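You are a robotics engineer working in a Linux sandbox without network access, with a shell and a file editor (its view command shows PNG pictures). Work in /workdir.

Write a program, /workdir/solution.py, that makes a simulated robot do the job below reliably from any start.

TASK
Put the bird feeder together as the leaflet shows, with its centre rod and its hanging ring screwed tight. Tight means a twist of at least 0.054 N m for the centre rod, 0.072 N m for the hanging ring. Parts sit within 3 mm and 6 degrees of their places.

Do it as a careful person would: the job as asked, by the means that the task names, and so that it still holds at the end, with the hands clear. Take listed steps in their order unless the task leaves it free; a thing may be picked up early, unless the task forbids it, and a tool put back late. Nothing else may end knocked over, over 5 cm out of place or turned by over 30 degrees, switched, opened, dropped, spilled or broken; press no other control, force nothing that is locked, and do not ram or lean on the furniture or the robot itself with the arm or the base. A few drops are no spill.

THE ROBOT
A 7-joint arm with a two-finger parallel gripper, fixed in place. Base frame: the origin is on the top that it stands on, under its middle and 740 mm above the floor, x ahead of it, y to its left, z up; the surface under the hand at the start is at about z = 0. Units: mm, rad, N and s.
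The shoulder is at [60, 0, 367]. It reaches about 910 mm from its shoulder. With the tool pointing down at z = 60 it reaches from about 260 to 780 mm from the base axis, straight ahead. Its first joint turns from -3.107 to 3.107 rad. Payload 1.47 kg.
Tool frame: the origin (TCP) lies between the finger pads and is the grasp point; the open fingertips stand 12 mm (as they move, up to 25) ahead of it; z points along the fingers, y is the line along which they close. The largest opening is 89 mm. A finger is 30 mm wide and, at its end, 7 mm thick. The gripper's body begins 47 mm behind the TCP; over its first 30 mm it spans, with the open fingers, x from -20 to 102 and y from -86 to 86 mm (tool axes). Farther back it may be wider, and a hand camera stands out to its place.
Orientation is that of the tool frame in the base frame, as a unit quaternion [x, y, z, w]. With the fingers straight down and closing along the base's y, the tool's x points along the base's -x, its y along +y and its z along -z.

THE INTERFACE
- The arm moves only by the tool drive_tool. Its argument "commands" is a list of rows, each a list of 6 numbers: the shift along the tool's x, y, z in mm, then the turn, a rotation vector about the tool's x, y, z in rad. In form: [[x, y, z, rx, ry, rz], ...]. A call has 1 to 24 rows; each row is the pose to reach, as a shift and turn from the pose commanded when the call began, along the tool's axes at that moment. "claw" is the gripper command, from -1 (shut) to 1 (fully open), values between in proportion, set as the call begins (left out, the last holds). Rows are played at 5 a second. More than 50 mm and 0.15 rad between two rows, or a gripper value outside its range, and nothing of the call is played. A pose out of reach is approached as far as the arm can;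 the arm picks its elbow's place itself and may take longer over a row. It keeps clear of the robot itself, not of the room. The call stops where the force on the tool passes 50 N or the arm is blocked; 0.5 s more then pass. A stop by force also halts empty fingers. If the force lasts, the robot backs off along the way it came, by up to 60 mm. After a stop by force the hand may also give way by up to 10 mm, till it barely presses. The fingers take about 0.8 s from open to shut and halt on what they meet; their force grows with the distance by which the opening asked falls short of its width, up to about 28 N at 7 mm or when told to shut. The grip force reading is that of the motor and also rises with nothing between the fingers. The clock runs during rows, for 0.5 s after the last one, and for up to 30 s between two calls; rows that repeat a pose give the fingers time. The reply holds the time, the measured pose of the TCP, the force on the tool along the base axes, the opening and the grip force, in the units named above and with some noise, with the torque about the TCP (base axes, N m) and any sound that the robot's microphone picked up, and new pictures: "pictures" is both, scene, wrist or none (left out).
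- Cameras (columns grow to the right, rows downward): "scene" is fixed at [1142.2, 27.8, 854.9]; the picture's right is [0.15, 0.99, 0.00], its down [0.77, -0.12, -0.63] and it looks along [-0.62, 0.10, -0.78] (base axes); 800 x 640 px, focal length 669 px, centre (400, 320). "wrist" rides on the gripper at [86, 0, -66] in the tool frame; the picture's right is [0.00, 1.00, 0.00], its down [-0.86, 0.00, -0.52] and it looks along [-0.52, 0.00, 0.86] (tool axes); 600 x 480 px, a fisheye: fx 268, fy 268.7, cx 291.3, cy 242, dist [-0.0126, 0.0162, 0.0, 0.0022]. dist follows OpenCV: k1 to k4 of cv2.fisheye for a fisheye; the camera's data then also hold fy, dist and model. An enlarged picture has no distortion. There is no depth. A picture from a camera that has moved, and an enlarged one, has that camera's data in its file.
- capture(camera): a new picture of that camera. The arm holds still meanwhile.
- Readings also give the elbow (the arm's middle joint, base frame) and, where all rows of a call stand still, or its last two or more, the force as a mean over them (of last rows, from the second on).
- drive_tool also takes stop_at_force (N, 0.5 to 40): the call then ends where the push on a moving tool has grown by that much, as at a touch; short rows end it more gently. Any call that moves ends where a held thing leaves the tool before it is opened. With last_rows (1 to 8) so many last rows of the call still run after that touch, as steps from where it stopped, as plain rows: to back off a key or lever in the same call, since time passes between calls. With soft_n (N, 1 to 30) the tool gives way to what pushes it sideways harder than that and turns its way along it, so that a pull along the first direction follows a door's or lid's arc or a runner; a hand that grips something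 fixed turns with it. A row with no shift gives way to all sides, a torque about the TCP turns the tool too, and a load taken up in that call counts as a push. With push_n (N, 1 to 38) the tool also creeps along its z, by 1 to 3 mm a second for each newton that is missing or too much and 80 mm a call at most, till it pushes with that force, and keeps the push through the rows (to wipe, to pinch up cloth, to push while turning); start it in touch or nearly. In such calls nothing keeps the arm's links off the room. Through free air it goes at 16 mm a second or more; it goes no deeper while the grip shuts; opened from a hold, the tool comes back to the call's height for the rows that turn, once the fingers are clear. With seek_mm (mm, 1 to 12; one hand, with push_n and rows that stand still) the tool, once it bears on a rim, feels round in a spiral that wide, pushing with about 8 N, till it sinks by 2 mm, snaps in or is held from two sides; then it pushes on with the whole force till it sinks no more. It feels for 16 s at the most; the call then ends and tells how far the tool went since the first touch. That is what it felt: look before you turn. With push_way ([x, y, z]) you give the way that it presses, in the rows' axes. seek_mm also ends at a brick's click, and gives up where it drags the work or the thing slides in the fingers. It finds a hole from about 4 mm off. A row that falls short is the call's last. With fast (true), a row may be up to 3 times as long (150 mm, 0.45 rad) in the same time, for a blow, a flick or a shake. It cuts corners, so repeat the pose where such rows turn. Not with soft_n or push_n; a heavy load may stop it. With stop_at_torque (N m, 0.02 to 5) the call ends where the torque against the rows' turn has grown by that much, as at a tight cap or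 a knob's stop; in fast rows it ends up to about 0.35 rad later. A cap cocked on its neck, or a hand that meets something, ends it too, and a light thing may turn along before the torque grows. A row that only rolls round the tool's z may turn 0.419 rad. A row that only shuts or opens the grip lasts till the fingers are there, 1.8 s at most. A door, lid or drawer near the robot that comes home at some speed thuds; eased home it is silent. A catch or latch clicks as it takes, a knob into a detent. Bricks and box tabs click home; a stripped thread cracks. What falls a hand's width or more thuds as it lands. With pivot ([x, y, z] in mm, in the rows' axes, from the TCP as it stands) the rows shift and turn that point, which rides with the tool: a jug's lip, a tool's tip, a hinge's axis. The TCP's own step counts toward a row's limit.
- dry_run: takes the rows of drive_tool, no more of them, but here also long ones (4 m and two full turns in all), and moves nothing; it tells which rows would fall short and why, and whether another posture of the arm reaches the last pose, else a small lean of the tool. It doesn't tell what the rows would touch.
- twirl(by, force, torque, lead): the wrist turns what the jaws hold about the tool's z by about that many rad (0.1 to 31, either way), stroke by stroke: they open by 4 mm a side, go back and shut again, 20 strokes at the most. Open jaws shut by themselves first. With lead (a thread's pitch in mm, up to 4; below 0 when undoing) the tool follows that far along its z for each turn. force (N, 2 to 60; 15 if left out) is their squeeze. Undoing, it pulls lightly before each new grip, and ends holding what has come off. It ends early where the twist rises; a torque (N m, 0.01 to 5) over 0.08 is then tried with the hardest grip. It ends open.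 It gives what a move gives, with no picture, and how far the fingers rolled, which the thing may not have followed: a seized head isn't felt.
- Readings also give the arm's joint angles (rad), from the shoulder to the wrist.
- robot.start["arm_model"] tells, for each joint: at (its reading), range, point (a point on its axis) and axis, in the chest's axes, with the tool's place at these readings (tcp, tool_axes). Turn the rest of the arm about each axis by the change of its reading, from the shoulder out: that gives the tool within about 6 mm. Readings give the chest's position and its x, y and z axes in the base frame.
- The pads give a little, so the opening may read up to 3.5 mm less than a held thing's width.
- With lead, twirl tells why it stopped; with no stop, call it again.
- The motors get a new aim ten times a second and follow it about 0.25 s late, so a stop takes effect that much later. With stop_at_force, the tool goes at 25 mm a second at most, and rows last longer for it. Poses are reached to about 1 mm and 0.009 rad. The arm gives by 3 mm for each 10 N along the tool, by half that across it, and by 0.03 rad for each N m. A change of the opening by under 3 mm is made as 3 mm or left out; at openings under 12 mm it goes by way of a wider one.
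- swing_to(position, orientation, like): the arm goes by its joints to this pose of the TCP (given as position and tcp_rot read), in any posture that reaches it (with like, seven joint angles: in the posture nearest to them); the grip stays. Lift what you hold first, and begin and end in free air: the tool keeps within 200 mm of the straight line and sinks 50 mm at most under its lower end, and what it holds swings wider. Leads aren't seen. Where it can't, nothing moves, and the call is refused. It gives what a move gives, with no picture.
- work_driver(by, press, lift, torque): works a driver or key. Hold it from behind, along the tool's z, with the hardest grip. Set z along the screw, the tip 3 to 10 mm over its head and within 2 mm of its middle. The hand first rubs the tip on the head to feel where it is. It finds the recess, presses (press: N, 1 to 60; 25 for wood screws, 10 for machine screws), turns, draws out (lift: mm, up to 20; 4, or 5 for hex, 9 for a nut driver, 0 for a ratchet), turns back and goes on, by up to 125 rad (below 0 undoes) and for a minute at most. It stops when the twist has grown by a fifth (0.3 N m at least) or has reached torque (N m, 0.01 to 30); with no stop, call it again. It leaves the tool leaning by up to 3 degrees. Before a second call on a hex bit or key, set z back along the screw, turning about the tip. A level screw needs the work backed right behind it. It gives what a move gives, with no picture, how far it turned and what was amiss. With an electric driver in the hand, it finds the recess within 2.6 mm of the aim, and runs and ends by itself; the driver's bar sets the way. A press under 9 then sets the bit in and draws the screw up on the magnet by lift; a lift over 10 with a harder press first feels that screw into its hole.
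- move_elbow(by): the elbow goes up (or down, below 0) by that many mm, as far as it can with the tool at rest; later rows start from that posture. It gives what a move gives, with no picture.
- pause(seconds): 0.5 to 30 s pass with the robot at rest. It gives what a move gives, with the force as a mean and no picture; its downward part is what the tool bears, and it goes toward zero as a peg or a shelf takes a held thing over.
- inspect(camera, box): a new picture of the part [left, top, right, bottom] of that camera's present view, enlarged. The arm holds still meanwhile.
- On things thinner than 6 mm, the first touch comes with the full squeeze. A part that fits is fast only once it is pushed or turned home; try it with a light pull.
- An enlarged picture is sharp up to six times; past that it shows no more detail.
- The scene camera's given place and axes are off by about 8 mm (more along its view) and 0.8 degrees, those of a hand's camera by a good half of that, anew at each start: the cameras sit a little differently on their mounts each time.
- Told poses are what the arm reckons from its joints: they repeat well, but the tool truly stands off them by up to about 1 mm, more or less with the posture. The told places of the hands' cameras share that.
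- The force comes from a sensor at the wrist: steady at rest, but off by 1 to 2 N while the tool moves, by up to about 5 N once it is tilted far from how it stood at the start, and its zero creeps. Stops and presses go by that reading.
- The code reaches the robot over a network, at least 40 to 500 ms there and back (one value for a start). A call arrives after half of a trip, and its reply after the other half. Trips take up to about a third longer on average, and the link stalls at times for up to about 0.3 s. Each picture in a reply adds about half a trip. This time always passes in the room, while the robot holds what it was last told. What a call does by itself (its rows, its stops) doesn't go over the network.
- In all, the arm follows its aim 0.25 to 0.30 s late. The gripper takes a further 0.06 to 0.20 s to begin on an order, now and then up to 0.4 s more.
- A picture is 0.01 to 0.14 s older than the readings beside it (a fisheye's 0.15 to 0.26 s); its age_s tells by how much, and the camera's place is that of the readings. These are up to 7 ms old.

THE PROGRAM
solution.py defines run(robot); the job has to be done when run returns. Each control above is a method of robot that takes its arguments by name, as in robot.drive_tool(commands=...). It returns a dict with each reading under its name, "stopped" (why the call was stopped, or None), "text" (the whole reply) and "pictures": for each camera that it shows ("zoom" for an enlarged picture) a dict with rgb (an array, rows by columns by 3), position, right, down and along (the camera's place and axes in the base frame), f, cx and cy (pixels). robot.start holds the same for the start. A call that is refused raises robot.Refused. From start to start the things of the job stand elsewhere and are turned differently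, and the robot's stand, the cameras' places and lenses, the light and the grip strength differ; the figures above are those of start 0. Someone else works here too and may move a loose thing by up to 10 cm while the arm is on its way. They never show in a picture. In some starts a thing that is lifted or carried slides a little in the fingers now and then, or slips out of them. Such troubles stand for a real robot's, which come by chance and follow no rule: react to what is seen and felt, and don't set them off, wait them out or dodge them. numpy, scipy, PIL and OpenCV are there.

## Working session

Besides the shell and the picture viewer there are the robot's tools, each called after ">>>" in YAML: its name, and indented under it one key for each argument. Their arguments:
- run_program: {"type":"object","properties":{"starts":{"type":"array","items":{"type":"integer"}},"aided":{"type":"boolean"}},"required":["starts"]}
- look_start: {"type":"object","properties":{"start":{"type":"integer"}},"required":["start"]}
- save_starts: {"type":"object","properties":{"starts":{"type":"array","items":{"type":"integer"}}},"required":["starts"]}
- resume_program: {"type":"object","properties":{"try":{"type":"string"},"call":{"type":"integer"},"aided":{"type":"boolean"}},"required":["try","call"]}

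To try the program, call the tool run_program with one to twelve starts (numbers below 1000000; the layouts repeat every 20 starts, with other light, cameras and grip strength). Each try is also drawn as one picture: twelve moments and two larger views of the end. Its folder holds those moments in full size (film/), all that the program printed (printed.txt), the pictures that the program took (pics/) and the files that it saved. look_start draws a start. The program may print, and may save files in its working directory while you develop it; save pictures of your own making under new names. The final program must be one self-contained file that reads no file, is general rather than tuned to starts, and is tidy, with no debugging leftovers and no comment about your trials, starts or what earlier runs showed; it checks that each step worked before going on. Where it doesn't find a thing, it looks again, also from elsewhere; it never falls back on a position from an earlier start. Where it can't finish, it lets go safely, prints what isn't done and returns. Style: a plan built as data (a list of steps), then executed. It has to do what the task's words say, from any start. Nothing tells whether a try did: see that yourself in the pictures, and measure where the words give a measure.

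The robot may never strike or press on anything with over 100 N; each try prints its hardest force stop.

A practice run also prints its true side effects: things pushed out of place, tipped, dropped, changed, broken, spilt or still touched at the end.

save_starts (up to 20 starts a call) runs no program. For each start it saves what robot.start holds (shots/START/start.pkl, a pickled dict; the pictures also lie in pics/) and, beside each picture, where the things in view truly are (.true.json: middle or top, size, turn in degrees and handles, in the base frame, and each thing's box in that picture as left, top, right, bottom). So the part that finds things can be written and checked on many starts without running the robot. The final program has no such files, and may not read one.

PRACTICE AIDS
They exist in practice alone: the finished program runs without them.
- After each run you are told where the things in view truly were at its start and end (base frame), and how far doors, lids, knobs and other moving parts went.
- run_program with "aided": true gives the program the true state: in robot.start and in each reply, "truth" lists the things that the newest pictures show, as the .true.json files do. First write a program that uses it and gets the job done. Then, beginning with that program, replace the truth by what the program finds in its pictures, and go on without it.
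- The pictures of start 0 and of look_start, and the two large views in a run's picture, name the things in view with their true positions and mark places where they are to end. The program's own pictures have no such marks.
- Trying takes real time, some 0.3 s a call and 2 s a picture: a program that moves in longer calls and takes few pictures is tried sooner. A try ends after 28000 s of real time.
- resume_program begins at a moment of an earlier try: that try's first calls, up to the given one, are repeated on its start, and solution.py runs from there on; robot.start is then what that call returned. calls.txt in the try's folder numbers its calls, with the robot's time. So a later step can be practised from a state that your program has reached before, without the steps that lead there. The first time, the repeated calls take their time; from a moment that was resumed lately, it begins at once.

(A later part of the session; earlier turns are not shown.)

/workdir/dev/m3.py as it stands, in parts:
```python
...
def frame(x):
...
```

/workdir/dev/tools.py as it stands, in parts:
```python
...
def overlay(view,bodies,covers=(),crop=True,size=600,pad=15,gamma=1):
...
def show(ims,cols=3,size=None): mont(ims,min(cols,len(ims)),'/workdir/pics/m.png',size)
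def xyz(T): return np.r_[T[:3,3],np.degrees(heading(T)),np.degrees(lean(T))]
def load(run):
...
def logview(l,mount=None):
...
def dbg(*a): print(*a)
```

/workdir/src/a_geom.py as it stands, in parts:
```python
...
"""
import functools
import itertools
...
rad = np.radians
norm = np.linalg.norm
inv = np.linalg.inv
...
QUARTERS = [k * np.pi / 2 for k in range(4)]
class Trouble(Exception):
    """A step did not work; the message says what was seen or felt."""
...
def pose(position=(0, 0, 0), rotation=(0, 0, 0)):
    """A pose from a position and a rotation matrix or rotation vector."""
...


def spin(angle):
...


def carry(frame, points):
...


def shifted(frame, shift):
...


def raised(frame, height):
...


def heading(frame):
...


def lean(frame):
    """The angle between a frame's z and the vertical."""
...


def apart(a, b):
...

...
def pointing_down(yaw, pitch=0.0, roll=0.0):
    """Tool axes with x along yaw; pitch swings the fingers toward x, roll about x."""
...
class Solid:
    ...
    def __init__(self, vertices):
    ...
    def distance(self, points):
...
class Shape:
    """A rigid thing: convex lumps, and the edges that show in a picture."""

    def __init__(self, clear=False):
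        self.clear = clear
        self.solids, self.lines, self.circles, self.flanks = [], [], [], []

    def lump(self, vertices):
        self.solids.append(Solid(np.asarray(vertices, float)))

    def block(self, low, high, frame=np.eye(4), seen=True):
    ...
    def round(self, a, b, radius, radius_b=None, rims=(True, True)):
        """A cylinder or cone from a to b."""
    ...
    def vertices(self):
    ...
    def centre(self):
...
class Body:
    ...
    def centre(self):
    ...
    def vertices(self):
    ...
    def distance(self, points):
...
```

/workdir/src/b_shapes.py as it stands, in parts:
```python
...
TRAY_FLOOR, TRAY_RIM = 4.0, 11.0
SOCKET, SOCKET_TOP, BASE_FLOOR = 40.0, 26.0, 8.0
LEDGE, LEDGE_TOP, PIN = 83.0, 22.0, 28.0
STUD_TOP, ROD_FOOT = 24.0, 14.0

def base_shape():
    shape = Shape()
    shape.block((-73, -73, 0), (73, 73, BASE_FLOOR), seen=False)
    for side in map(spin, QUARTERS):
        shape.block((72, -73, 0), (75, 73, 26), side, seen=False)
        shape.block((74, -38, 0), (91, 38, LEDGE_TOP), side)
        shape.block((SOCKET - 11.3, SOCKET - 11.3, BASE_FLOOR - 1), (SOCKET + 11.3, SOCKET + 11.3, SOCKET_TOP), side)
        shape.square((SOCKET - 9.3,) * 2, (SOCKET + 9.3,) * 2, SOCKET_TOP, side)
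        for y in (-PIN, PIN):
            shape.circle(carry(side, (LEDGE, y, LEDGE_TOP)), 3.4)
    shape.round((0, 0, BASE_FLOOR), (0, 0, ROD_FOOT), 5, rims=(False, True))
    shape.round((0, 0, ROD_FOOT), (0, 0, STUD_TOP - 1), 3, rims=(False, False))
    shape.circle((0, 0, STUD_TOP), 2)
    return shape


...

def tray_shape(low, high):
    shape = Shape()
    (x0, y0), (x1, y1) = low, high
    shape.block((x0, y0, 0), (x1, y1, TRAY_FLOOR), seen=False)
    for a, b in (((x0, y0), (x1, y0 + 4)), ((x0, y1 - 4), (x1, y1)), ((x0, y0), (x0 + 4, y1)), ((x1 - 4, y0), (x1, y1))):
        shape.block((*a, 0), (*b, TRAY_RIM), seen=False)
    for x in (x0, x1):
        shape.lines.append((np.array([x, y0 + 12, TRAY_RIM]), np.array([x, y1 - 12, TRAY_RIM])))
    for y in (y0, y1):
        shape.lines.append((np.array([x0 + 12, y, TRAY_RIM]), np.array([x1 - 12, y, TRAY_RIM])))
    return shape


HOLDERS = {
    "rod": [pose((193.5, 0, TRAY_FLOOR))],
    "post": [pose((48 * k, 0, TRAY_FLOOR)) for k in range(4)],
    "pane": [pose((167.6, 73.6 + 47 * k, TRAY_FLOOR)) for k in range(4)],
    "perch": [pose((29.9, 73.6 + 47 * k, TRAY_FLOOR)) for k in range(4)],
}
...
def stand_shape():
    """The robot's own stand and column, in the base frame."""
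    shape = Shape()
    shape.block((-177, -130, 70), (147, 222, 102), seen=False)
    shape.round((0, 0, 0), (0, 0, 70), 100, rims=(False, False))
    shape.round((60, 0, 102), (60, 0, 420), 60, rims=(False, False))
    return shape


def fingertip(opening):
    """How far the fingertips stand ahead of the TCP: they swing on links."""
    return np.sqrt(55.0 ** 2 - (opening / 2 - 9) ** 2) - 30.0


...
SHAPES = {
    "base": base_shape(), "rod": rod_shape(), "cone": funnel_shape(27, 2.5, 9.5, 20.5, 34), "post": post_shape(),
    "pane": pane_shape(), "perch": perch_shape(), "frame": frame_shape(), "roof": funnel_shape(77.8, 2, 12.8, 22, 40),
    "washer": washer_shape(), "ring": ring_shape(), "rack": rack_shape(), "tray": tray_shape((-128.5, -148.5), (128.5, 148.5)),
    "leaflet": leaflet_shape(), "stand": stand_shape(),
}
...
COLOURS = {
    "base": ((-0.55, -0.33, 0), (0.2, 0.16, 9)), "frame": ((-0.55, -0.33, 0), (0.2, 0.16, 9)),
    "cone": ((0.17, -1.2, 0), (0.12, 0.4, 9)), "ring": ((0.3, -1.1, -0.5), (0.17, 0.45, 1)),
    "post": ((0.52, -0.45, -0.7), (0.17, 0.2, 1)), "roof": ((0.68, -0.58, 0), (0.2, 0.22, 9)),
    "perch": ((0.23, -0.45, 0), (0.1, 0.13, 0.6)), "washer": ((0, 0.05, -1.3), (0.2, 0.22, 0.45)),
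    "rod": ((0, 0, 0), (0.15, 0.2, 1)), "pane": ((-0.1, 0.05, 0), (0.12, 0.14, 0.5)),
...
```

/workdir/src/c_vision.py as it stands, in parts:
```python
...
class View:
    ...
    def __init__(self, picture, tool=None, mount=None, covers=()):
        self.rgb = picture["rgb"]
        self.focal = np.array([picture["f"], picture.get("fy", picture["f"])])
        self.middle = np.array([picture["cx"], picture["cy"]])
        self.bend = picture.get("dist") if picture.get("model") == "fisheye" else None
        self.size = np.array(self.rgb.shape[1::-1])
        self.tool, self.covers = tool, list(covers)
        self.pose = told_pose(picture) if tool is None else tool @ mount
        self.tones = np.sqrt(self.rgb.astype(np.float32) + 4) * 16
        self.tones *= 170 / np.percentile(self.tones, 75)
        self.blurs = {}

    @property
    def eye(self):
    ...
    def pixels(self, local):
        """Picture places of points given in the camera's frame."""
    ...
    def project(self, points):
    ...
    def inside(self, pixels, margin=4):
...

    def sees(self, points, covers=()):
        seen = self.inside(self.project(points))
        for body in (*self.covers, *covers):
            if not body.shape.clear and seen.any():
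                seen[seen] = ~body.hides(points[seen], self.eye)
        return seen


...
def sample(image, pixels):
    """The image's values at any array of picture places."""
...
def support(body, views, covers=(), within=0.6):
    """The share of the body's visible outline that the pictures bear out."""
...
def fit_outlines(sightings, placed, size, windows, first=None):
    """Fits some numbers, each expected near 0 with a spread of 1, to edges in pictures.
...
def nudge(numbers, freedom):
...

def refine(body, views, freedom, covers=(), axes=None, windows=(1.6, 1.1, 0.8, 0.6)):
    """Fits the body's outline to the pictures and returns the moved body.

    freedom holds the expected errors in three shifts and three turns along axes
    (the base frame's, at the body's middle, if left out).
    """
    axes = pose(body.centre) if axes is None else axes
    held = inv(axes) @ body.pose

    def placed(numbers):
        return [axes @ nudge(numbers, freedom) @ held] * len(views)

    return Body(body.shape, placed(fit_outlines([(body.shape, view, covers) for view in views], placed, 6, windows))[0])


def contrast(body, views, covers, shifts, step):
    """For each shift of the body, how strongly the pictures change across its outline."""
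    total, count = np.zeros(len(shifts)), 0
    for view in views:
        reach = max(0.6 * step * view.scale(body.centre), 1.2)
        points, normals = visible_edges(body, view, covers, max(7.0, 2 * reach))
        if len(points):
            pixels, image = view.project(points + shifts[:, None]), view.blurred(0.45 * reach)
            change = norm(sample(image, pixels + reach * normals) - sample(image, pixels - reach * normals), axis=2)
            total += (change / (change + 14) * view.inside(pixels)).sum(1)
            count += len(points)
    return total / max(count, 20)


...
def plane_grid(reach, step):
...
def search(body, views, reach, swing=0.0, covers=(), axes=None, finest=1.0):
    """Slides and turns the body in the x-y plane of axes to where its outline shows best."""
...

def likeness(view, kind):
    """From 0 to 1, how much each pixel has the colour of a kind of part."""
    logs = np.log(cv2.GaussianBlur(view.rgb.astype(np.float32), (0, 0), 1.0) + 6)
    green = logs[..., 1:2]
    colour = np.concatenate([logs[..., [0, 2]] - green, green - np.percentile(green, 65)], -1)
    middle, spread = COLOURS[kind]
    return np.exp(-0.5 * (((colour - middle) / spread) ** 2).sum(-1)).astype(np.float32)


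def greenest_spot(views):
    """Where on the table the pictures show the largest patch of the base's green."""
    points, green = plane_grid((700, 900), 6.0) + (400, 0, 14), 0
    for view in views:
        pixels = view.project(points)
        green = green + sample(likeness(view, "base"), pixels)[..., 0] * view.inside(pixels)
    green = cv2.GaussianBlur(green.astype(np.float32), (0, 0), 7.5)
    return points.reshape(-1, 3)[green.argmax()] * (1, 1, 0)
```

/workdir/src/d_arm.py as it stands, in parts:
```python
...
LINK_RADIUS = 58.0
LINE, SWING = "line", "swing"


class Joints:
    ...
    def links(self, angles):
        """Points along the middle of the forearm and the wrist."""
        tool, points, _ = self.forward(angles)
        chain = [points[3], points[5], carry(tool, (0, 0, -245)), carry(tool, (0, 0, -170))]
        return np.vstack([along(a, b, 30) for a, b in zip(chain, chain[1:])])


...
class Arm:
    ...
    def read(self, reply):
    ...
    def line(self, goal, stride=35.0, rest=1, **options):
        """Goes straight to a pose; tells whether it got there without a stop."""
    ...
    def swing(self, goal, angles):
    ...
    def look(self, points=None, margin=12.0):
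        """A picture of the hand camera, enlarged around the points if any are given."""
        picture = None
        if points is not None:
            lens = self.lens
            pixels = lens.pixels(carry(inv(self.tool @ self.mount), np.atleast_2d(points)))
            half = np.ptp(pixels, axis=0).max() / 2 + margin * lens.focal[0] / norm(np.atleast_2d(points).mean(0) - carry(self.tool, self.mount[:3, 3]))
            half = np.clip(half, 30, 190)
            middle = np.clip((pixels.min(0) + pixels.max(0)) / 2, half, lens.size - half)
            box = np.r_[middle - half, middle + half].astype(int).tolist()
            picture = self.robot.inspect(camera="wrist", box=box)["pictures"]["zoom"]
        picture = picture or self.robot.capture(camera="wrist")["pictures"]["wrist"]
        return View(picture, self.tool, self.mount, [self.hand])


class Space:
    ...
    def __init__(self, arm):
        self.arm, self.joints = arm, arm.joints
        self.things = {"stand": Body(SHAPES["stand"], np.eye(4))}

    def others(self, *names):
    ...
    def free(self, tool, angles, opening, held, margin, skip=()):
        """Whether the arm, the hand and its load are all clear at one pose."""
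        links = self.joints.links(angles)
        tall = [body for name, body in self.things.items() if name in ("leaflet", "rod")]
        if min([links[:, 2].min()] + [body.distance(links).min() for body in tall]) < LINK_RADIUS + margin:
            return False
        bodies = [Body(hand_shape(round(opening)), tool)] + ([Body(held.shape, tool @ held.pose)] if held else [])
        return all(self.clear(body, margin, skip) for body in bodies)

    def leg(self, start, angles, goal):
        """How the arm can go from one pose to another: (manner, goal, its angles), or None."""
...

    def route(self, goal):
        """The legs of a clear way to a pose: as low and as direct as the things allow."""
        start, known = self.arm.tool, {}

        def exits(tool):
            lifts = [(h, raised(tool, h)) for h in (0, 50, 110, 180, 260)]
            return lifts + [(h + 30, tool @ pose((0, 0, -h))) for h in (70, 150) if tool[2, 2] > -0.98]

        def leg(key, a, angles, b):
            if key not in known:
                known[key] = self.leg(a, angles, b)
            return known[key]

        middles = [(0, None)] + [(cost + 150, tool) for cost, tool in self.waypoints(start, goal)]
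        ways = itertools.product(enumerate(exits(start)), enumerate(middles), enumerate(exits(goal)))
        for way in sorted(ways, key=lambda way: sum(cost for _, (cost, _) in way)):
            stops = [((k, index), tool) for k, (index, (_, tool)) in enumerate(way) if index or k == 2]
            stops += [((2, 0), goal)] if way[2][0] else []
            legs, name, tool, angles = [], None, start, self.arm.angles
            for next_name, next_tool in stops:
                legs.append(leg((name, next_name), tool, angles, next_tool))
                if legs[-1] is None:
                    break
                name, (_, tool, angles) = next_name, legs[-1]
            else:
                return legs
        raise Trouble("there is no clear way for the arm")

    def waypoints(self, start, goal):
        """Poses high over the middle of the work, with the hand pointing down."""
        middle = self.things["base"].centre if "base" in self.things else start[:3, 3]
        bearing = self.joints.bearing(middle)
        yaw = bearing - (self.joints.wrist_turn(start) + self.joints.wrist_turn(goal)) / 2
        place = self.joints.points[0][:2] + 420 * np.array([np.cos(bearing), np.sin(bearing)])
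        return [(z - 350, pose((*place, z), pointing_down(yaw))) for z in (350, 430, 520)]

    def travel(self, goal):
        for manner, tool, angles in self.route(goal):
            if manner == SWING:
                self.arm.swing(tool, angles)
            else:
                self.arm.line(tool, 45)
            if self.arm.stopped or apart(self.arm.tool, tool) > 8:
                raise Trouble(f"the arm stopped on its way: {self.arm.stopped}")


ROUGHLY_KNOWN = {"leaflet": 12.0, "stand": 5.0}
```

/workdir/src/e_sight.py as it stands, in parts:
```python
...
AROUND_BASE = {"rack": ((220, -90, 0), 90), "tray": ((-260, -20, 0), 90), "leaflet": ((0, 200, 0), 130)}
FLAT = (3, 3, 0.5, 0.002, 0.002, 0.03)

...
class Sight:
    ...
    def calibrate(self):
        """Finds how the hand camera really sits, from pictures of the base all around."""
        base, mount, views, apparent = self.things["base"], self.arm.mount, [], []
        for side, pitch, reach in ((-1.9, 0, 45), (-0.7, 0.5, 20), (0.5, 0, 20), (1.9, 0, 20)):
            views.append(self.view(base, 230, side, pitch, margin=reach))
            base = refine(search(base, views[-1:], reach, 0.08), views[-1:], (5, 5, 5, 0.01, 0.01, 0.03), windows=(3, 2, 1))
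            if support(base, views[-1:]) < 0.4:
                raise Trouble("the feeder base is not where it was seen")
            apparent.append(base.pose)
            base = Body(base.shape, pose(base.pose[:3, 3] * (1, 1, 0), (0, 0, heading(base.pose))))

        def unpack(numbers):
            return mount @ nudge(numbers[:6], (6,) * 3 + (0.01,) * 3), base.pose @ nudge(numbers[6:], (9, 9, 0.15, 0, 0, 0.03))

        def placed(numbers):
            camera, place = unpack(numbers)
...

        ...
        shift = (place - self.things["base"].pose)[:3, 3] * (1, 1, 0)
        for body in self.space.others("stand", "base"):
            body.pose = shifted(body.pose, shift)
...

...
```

View /workdir/pics/m.png

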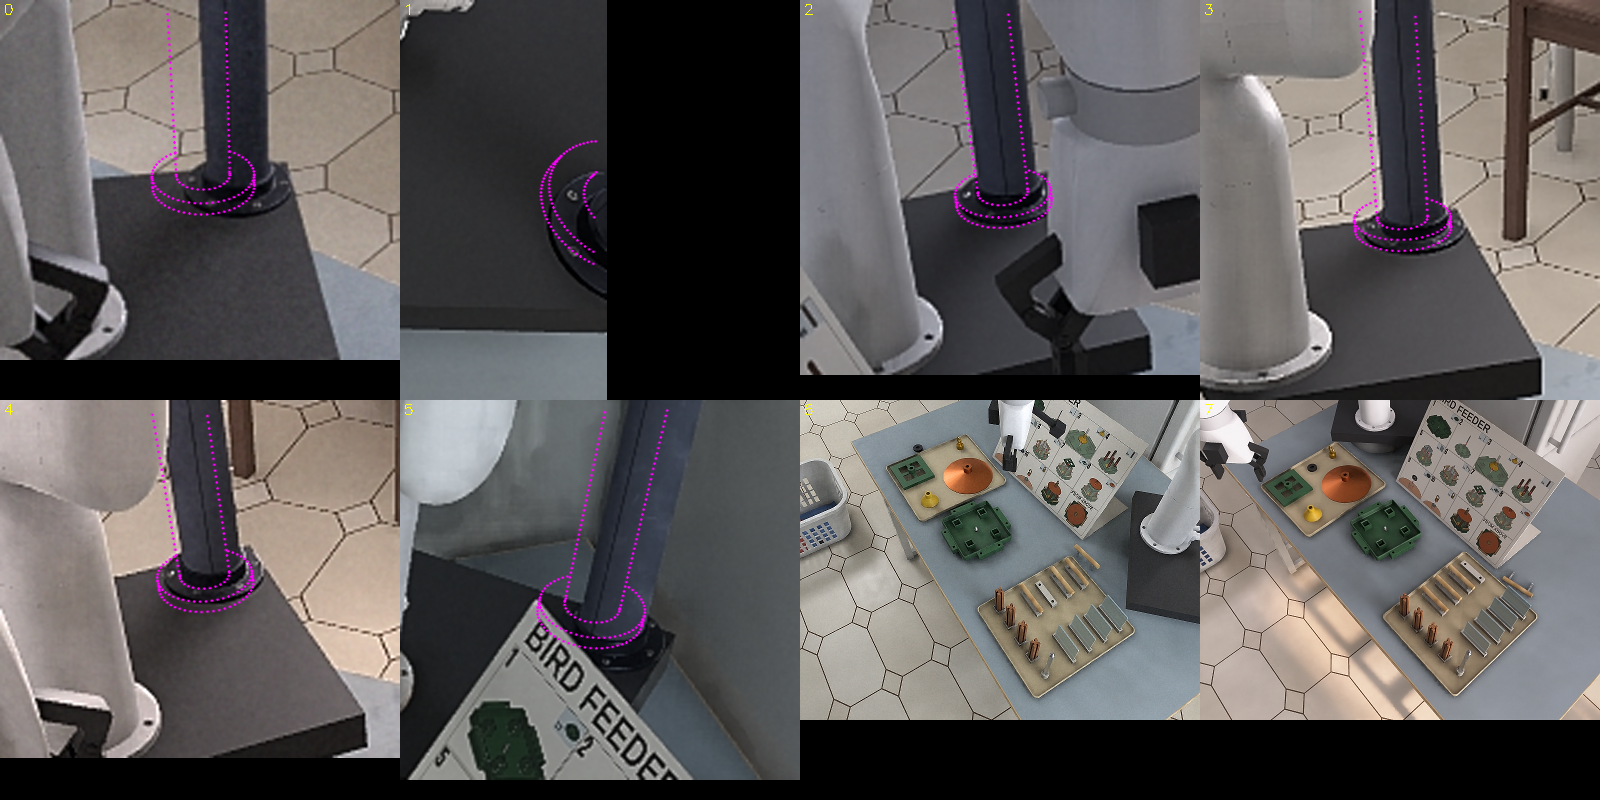

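```bash
cd /workdir; python3 - <<'E'
p='src/b_shapes.py'; s=open(p).read()
s=s.replace("shape.block((-177, -130, 70)","shape.block((-155, -130, 70)")
s=s.replace('''def fingertip(''','''def mast_shape():
    shape = Shape()
    shape.round((-108, 172, 102), (-108, 172, 1000), 30)
    return shape


def fingertip(''')
s=s.replace('"stand": stand_shape(),','"stand": stand_shape(), "mast": mast_shape(),')
open(p,'w').write(s)

p='src/d_arm.py'; s=open(p).read()
s=s.replace('''Points along the middle of the forearm and the wrist."""''','''Points along the middle of the arm, from the shoulder to the wrist."""''')
s=s.replace("chain = [points[3], points[5],","chain = [points[1], points[2], points[3], points[5],")
s=s.replace('self.things = {"stand": Body(SHAPES["stand"], np.eye(4))}','self.things = {name: Body(SHAPES[name], np.eye(4)) for name in ("stand", "mast")}')
s=s.replace('''        tall = [body for name, body in self.things.items() if name in ("leaflet", "rod")]
        if min([links[:, 2].min()] + [body.distance(links).min() for body in tall]) < LINK_RADIUS + margin:
            return False
''','''        tall = [body for name, body in self.things.items() if name in ("leaflet", "mast", "rod 1")]
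        if min([links[:, 2].min()] + [body.distance(links).min() for body in tall]) < LINK_RADIUS + min(margin, 15):
            return False
''')
a=s.index("    def route(self"); b=s.index("    def waypoints(")
s=s[:a]+'''    def routes(self, goal):
        """Clear ways to a pose, as lists of legs: the lowest and most direct first."""
        start, known = self.arm.tool, {}

        def exits(tool):
            lifts = [(h, raised(tool, h)) for h in (0, 50, 110, 180, 260)]
            return lifts + [(h + 30, tool @ pose((0, 0, -h))) for h in (70, 150) if tool[2, 2] > -0.98]

        middles = [(0, None)] + [(cost + 150, tool) for cost, tool in self.waypoints(start, goal)]
        ways = itertools.product(enumerate(exits(start)), enumerate(middles), enumerate(exits(goal)))
        for way in sorted(ways, key=lambda way: sum(cost for _, (cost, _) in way)):
            stops = [((k, index), tool) for k, (index, (_, tool)) in enumerate(way) if index] + [("goal", goal)]
            legs, name, tool, angles = [], "start", start, self.arm.angles
            for next_name, next_tool in stops:
                if (name, next_name) not in known:
                    known[name, next_name] = self.leg(tool, angles, next_tool)
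                if known[name, next_name] is None:
                    break
                legs.append(known[name, next_name])
                name, (_, tool, angles) = next_name, legs[-1]
            else:
                yield legs

'''+s[b:]
a=s.index("    def travel(self"); b=s.index("ROUGHLY_KNOWN = ")
s=s[:a]+'''    def travel(self, goal):
        """Goes through free air to a pose; where the robot refuses a swing, it tries another way."""
        for refusals in range(4):
            legs = next(itertools.islice(self.routes(goal), 3 * refusals, None), None)
            if legs is None:
                break
            try:
                for manner, tool, angles in legs:
                    self.arm.swing(tool, angles) if manner == SWING else self.arm.line(tool, 45)
                    if self.arm.stopped or apart(self.arm.tool, tool) > 8:
                        raise Trouble(f"the arm stopped on its way: {self.arm.stopped}")
                return
            except self.arm.robot.Refused:
                dbg("swing refused", xyz(tool), angles)
                continue
        raise Trouble("there is no clear way for the arm")
'''
s=s.replace('LINE, SWING = "line", "swing"','LINE, SWING = "line", "swing"\nROUGHLY_KNOWN = {"leaflet": 12.0, "stand": 5.0}')
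s=s.replace("self.tool, self.mount, [self.hand])","self.tool, self.mount, [self.hand])")
open(p,'w').write(s)

p='src/c_vision.py'; s=open(p).read()
s=s.replace('''        self.blurs = {}
''','''        self.blurs = {}
        self.open = self.inside(np.dstack(np.meshgrid(*map(np.arange, self.size)))).astype(np.float32)
''')
s=s.replace('''    def sees(self''','''    def without(self, bodies):
        """A copy in which a search passes over the bodies."""
        view = copy.copy(self)
        view.open = self.open.copy()
        for body in (*self.covers, *bodies):
            for solid in body.shape.solids:
                local = carry(inv(self.pose) @ body.pose, solid.points)
                local = local[local[:, 2] > 0.3 * norm(local, axis=1)]
                if len(local) > 2 and solid.vertices[:, 2].max() > body.shape.floor:
                    hull = cv2.convexHull(self.pixels(local).round().astype(np.int32))
                    cv2.fillConvexPoly(view.open, hull, 0)
                    cv2.polylines(view.open, [hull], True, 0, 2)
        return view

    def sees(self''')
s=s.replace("total += (change / (change + 14) * view.inside(pixels)).sum(1)","total += (change / (change + 14) * sample(view.open, pixels)[..., 0]).sum(1)")
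a=s.index("def refine("); b=s.index("def contrast(")
s=s[:a]+'''def common_move(bodies, views, freedom, covers, axes, windows=(1.6, 1.1, 0.8, 0.6)):
    """The one rigid move that best fits the outlines of all the bodies to the pictures.

    freedom holds the expected errors in three shifts and three turns along axes.
    """
    def move(numbers):
        return axes @ nudge(numbers, freedom) @ inv(axes)

    def placed(numbers):
        shift = move(numbers)
        return [shift @ body.pose for body in bodies for _ in views]

    sightings = [(body.shape, view, [*covers, *(other for other in bodies if other is not body)])
                 for body in bodies for view in views]
    return move(fit_outlines(sightings, placed, 6, windows))


def refine(body, views, freedom, covers=(), axes=None, **options):
    """The body, moved to fit the pictures; axes are the base frame's, at its middle, if left out."""
    axes = pose(body.centre) if axes is None else axes
    return Body(body.shape, common_move([body], views, freedom, covers, axes, **options) @ body.pose)


'''+s[b:]
s+='''

def colouring(body, views, kind, shifts):
    """For each shift of the body, how much its inside has the colour of its kind in every picture."""
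    points = carry(body.pose, body.shape.core) + shifts[:, None]
    shares = [sample(view.likeness(kind) * view.open, view.project(points))[..., 0].mean(1) for view in views]
    return np.mean(shares, 0)


def resting(kind, tilt, yaw, place):
    """A loose part tipped about its x axis, with its middle over a place on which it rests."""
    body = Body(SHAPES[kind], spin(yaw) @ pose(rotation=(tilt, 0, 0)))
    body.pose = shifted(body.pose, place - (*body.centre[:2], body.vertices[:, 2].min()))
    return body


def hunt(kind, views, middle, reach, tilts):
    """The likeliest places of a loose part within reach of a point, as (score, body)."""
    shape, step = SHAPES[kind], 4.0
    shifts, finds = plane_grid((reach, reach), step).reshape(-1, 3), []
    for tilt in tilts:
        period = 2 * np.pi if tilt else 2 * np.pi / len(KINDS[kind].turns)
        for yaw in np.arange(0, period, min(1.6 * step / shape.radius, 0.5)):
            body = resting(kind, tilt, yaw, middle)
            colour = 0.15 + colouring(body, views, kind, shifts)
            near = np.argsort(-colour)[:len(shifts) // (1 if kind in ("pane", "rod") else 12)]
            scores = colour[near] * contrast(body, views, (), shifts[near], step) ** 2
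            finds += [(scores[k], Body(shape, shifted(body.pose, shifts[near[k]]))) for k in np.argsort(-scores)[:6]]
    chosen = []
    for score, body in sorted(finds, key=lambda find: -find[0]):
        if len(chosen) < 5 and not any(alike(body, other) for _, other in chosen):
            chosen.append((score, body))
    return chosen


def alike(a, b):
    return norm(a.centre - b.centre) < 0.5 * a.shape.radius and a.pose[:3, 2] @ b.pose[:3, 2] > 0.7


def lean_into_place(body, views, covers, reach=10.0, swing=0.35):
    """Fits a part that may lie in any way, searching plane by plane before the fine fit."""
    for scale in (1.0, 0.5):
        for roll, yaw in ((0, 0), (np.pi / 2, 0), (np.pi / 2, np.pi / 2)):
            axes = pose(body.centre, (0, 0, heading(body.pose) + yaw)) @ pose(rotation=(roll, 0, 0))
            body = search(body, views, scale * reach, scale * swing, covers, axes)
    return refine(body, views, (2, 2, 2, 0.06, 0.06, 0.06), covers)
'''
a=s.index("def likeness("); b=s.index("def greenest_spot")
s=s[:a]+s[b:]
s=s.replace('likeness(view, "base")','view.likeness("base")')
s=s.replace('''    def without(self''','''    def likeness(self, kind):
        """From 0 to 1, how much each pixel has the colour of a kind of part."""
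        if kind not in self.cache:
            logs = np.log(cv2.GaussianBlur(self.rgb.astype(np.float32), (0, 0), 1.0) + 6)
            green = logs[..., 1:2]
            colour = np.concatenate([logs[..., [0, 2]] - green, green - np.percentile(green, 65)], -1)
            middle, spread = COLOURS[kind]
            self.cache[kind] = np.exp(-0.5 * (((colour - middle) / spread) ** 2).sum(-1)).astype(np.float32)
        return self.cache[kind]

    def without(self''')
s=s.replace("self.blurs","self.cache")
open(p,'w').write(s)

p='src/a_geom.py'; s=open(p).read()
s=s.replace("import functools","import copy\nimport functools")
s=s.replace('''    def __init__(self, clear=False):
        self.clear = clear''','''    def __init__(self, clear=False, floor=-np.inf):
        self.clear, self.floor = clear, floor''')
s=s.replace('''"""A rigid thing: convex lumps, and the edges that show in a picture."""''','''"""A rigid thing: convex lumps and the edges that show in a picture. Parts can lie on its floor."""''')
open(p,'w').write(s)
p='src/b_shapes.py'; s=open(p).read()
s=s.replace('''def base_shape():
    shape = Shape()''','''def base_shape():
    shape = Shape(floor=BASE_FLOOR)''')
s=s.replace('''def tray_shape(low, high):
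    shape = Shape()''','''def tray_shape(low, high):
    shape = Shape(floor=TRAY_FLOOR)''')
s+='''

# ---------------------------------------------------------------- grips and the plan

@dataclass
class Grip:
    """The tool's pose in the part's frame. A makeshift grip only serves to stand the part up."""
    tool: np.ndarray
    width: float
    cost: float
    makeshift: bool


def grips(point, width, yaws=(0,), pitches=(0,), rolls=(0,), pad=(0, 6), cost=0.0, makeshift=False):
    """Grips that put a point of the part on a point of the pads; angles in degrees.

    pad tells how far that point lies toward the pads' low corner, and behind their tips.
    """
    made = []
    for yaw, pitch, roll in itertools.product(yaws, pitches, rolls):
        axes = pointing_down(*rad([yaw, pitch, roll]))
        tool = pose(np.array(point) - axes @ (-pad[0] * np.sign(pitch), 0, fingertip(width) - pad[1]), axes)
        made.append(Grip(tool, width, cost + (abs(pitch) + abs(roll)) / 30 + 0.1 * (pitch < 0), makeshift))
    return made


def either(*angles):
    return [sign * angle for angle in angles for sign in (1, -1)]


@dataclass
class Kind:
    """How a kind of part is handled: the turns that leave it the same, its tilts at rest, its grips."""
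    turns: list
    tilts: tuple
    grips: list


ANY_TURN = list(np.arange(24) * np.pi / 12)
OUTWARD = either(15, 25, 33, 40, 48)
KINDS = {
    "rod": Kind(ANY_TURN, (0, 90), grips((0, 0, 135), 10, pad=(0, 12))
                + grips((0, 0, 105), 10, pitches=either(45, 60), pad=(-11, 4), makeshift=True)),
    "cone": Kind(ANY_TURN, (0, 119), grips((0, 0, 27), 19, pitches=either(38, 44, 52, 58), pad=(3, 4))
                 + grips((0, 0, 27), 19, pitches=(0, *OUTWARD), pad=(8, 4), makeshift=True)),
    "post": Kind(QUARTERS, (0, 90), grips((0, 0, 90), 15.8, pad=(0, 10)) + grips((0, 0, 88), 15.8, pitches=OUTWARD, pad=(6, 8))
                 + grips((0, 0, 72), 15.8, pitches=either(40, 50, 60), pad=(-11, 6))),
    "pane": Kind([0, np.pi], (0, 90), grips((0, 0, 72), 3, pitches=either(28, 33, 40, 48), pad=(4, 7))
                 + grips((0, 0, 58), 71, yaws=(90,), pitches=either(45, 55), pad=(-14, 1.7), makeshift=True)),
    "perch": Kind([0, np.pi], (0, 85), grips((0, 0, 36), 12, pitches=(0, *either(15, 30)), rolls=either(14, 20, 26), pad=(6, 8))
                  + [grip for x in (-PIN, PIN) for grip in
                     grips((x, 0, 21.5), 6, yaws=(90,), pitches=either(45, 55), pad=(-12.2, 3.3), makeshift=True)]),
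    "frame": Kind(QUARTERS, (0,), grips((0, 0, 18), 21.4, yaws=range(0, 90, 15), pitches=(0, *OUTWARD), pad=(10.5, 4.2))),
    "roof": Kind(ANY_TURN, (0,), grips((0, 0, 31), 25.6, pitches=(0, *OUTWARD), pad=(8, 5))),
    "washer": Kind(ANY_TURN, (0,), grips((0, 0, 4.5), 30, pitches=(0, *OUTWARD), pad=(12.5, 2.6))),
    "ring": Kind([0, np.pi], (0, 108), grips((0, 0, 30), 5, pad=(0, 9))
                 + grips((0, 0, 8), 23, yaws=either(0, 12, 24), pitches=(0, *OUTWARD), pad=(10, 4), makeshift=True)
                 + grips((0, 0, 7), 23, yaws=(90,), pitches=either(50, 60), pad=(-11, 5), makeshift=True)),
}


@dataclass
class Step:
    """A part goes to its seat in the base's frame, down through a mouth at that height."""
    name: str
    seat: np.ndarray
    mouth: float
    twist: float = 0.0


def on_each_side(kind, seat, mouth):
    return [Step(f"{kind} {k + 1}", spin(side) @ seat, mouth) for k, side in enumerate(QUARTERS)]


ROD_TOP = ROD_FOOT + 158
PLAN = [
    Step("rod 1", pose((0, 0, ROD_FOOT)), STUD_TOP, twist=0.085),
    Step("cone", pose((0, 0, BASE_FLOOR)), ROD_TOP),
    *on_each_side("post", pose((SOCKET, SOCKET, BASE_FLOOR)), SOCKET_TOP),
    *on_each_side("pane", pose((0, SOCKET, SOCKET_TOP)), BASE_FLOOR + 100),
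    *on_each_side("perch", pose((0, LEDGE, 6)), LEDGE_TOP),
    Step("frame", pose((0, 0, 102)), ROD_TOP),
    Step("roof", pose((0, 0, 114)), ROD_TOP),
    Step("washer", pose((0, 0, 154)), ROD_TOP),
    Step("ring", pose((0, 0, 161)), ROD_TOP, twist=0.1),
]
'''
open(p,'w').write(s)
p='src/e_sight.py'; s=open(p).read()
s=s.replace('FLAT = (3, 3, 0.5, 0.002, 0.002, 0.03)','FLAT = (3, 3, 0.2, 0.001, 0.001, 0.03)')
s=s.replace('self.space.others("stand", "base")','self.space.others("stand", "mast", "base")')
open(p,'w').write(s)
E
cat > dev/t5.py <<'E'
from tools import *
import time
ims=[]
for s in eval(sys.argv[1]):
  L=load('010_start%d'%s); th=bodies(L['views'][6]); V={}
  for name,k in (('rack',6),('tray',8)):
    vs=V[name]=[logview(l) for l in L['views'][k:k+2]]
    if vs: th[name]=refine(search(bodies(L['views'][k])[name],vs,30,.08),vs,FLAT)
  for kind,hs in HOLDERS.items():
    for n,h in enumerate(hs,1): th[f'{kind} {n}']=Body(SHAPES[kind],th['rack'].pose@h)
  miss=[]
  for n in list(th):
    if n.split()[0] in HOLDERS:
      cov=[b for m,b in th.items() if m!=n]; kind=n.split()[0]
      b=refine(th[n],V['rack'],(.7,.7,.3,.01,.01,.01),cov)
      su,co=support(b,V['rack'],cov),colouring(b,V['rack'],kind,np.zeros((1,3)))[0]
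      print(n,'%.2f %.2f'%(su,co),end=' | ')
      if su<.5 or (co<.2 and kind in('post','perch')): miss.append(n)
  print()
  for n in miss: del th[n]
  for n,area in [(n,'rack') for n in miss]+[(n,'tray') for n in ('roof','frame','cone','washer','ring')]:
    if not V[area]: continue
    t=time.time(); kind=n.split()[0]; vs=[v.without(th.values()) for v in V[area]]
    c=hunt(kind,vs,th[area].centre*(1,1,0)+(0,0,3),230,rad(KINDS[kind].tilts)); t1=time.time()-t
    res=[]
    for sc,b in c[:3]:
      b=lean_into_place(b,vs,list(th.values())) if lean(b.pose)>.1 else refine(search(b,vs,6,.2),vs,(2,2,2,.01,.01,.1),list(th.values()))
      res.append((support(b,vs,list(th.values())),colouring(b,vs,kind,np.zeros((1,3)))[0],sc,b))
    print(s,n,'%.1f %.1f s'%(t1,time.time()-t),[(np.array(r[:3]),r[3].centre.round(),xyz(r[3].pose)[3:].round()) for r in res].__repr__().replace('array',''))
    th[n]=max(res,key=lambda r:r[0]*(.3+r[1]))[3]
  for a in V:
    if V[a]: ims.append(overlay(V[a][0],[b for n,b in th.items() if n.split()[0] in KINDS and (n in miss or ' ' not in n)] or [th['rack']],crop=False,size=600))
show(ims,4,480)
E
cd dev; python3 t5.py "[0,1,4,5]"
```

```text
rod 1 0.76 0.76 | post 1 0.86 0.42 | post 2 0.81 0.39 | post 3 0.83 0.37 | post 4 0.84 0.34 | pane 1 0.85 0.94 | pane 2 0.88 0.69 | pane 3 0.81 0.66 | pane 4 0.82 0.74 | perch 1 0.84 0.39 | perch 2 0.89 0.38 | perch 3 0.90 0.29 | perch 4 0.95 0.34 | 
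0 roof 0.5 0.6 s [(([0.04, 0.  , 0.  ]), ([ 475., -380.,   23.]), ([-12.,   0.]))]
0 frame 2.1 2.3 s [(([0.16, 0.  , 0.  ]), ([ 478., -382.,   15.]), ([-8.,  0.]))]
0 cone 2.6 3.2 s [(([0., 0., 0.]), ([ 475., -380.,   20.]), ([-13.,   0.])), (([0., 0., 0.]), ([ 491., -380.,   20.]), ([-13.,   0.])), (([0., 0., 0.]), ([ 444., -392.,  -10.]), ([-47.,  84.]))]
0 washer 0.1 0.2 s [(([0., 0., 0.]), ([ 475., -380.,    6.]), ([-17.,   0.])), (([0., 0., 0.]), ([ 483., -380.,    6.]), ([-17.,   0.])), (([0., 0., 0.]), ([ 491., -380.,    6.]), ([-17.,   0.]))]
0 ring 3.6 4.4 s [(([0., 0., 0.]), ([ 475., -380.,   26.]), ([-14.,   0.])), (([0., 0., 0.]), ([ 491., -380.,   26.]), ([-14.,   0.])), (([0., 0., 0.]), ([ 444., -393.,  -18.]), ([-44.,  77.]))]
rod 1 0.77 0.75 | post 1 0.84 0.39 | post 2 0.78 0.36 | post 3 0.50 0.28 | post 4 0.82 0.34 | pane 1 0.67 0.93 | pane 2 0.81 0.61 | pane 3 0.80 0.70 | pane 4 0.78 0.77 | perch 1 0.80 0.33 | perch 2 0.42 0.00 | perch 3 0.76 0.24 | perch 4 0.75 0.31 | 
1 post 3 5.8 8.6 s [(([0.38, 0.37, 0.26]), ([379., 263.,  40.]), ([95.,  0.])), (([0.37, 0.47, 0.25]), ([399., 286.,  58.]), ([89.,  1.])), (([0.59, 0.3 , 0.13]), ([409., 292.,   6.]), ([135.,  90.]))]
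1 perch 2 5.3 8.8 s [(([0.82, 0.19, 0.08]), ([453., 365.,  10.]), ([-56.,  88.])), (([0.46, 0.21, 0.06]), ([447., 337.,  28.]), ([129.,   4.])), (([0.07, 0.11, 0.06]), ([440., 337.,  -9.]), ([129.,  79.]))]
1 roof 0.4 0.7 s [(([0.95, 0.65, 0.42]), ([ 702., -172.,   26.]), ([11.,  0.]))]
1 frame 2.0 2.3 s [(([0.88, 0.51, 0.23]), ([ 875., -141.,   19.]), ([45.,  1.]))]
1 cone 2.8 5.0 s [(([0.95, 0.8 , 0.47]), ([786., -45.,  23.]), ([-15.,   1.])), (([0.64, 0.82, 0.37]), ([782., -42.,   6.]), ([-154.,  148.])), (([0.8 , 0.79, 0.32]), ([789., -42.,  11.]), ([158., 141.]))]
1 washer 0.1 0.4 s [(([0.92, 0.81, 0.47]), ([ 819., -229.,   13.]), ([8., 0.])), (([0.91, 0.81, 0.24]), ([ 819., -229.,   13.]), ([11.,  0.])), (([0.92, 0.81, 0.24]), ([ 819., -229.,   13.]), ([8., 0.]))]
1 ring 3.3 6.1 s [(([0.66, 0.8 , 0.49]), ([ 762., -289.,   24.]), ([136.,   2.])), (([0.49, 0.69, 0.3 ]), ([ 754., -285.,    2.]), ([-112.,  115.])), (([0.53, 0.77, 0.29]), ([ 764., -296.,    5.]), ([ 25., 140.]))]
rod 1 0.79 0.47 | post 1 0.89 0.80 | post 2 0.83 0.75 | post 3 0.89 0.72 | post 4 0.82 0.67 | pane 1 0.86 0.47 | pane 2 0.77 0.24 | pane 3 0.80 0.16 | pane 4 0.79 0.23 | perch 1 0.83 0.78 | perch 2 0.41 0.05 | perch 3 0.85 0.72 | perch 4 0.73 0.62 | 
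4 perch 2 4.7 8.4 s [(([0.69, 0.54, 0.24]), ([237.,  70.,  22.]), ([142.,   0.])), (([0.53, 0.5 , 0.11]), ([232.,  59., -13.]), ([-35.,  74.])), (([0.48, 0.51, 0.08]), ([228.,  54.,  24.]), ([144.,  66.]))]
4 roof 0.4 0.6 s [(([0.9 , 0.83, 0.59]), ([ 629., -171.,   20.]), ([21.,  2.]))]
4 frame 2.1 2.5 s [(([0.92, 0.33, 0.16]), ([ 804., -141.,   17.]), ([45.,  0.]))]
4 cone 2.5 4.3 s [(([0.96, 0.65, 0.41]), ([715., -43.,  18.]), ([11.,  0.])), (([0.78, 0.62, 0.3 ]), ([713., -39.,   4.]), ([-152.,  138.])), (([0.65, 0.61, 0.29]), ([716., -36.,   1.]), ([-169.,  137.]))]
4 washer 0.1 0.2 s [(([0.94, 0.77, 0.47]), ([ 828., -255.,    5.]), ([-18.,   1.])), (([0.94, 0.77, 0.27]), ([ 828., -255.,    5.]), ([-18.,   1.]))]
4 ring 3.0 5.4 s [(([0.65, 0.81, 0.47]), ([ 690., -288.,   27.]), ([137.,   1.])), (([0.59, 0.79, 0.29]), ([ 691., -297.,   10.]), ([ -5., 132.])), (([0.64, 0.81, 0.29]), ([ 680., -291.,    2.]), ([-98., 130.]))]
rod 1 0.74 0.74 | post 1 0.92 0.54 | post 2 0.80 0.50 | post 3 0.83 0.46 | post 4 0.78 0.43 | pane 1 0.71 0.78 | pane 2 0.88 0.59 | pane 3 0.76 0.48 | pane 4 0.78 0.60 | perch 1 0.74 0.45 | perch 2 0.88 0.41 | perch 3 0.83 0.32 | perch 4 0.24 0.01 | 
5 perch 4 4.4 8.3 s [(([0.43, 0.23, 0.13]), ([583., 416.,  13.]), ([58.,  2.])), (([0.65, 0.23, 0.13]), ([565., 432.,  -0.]), ([55., 77.])), (([0.61, 0.26, 0.07]), ([590., 420.,  -6.]), ([-125.,   67.]))]
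```

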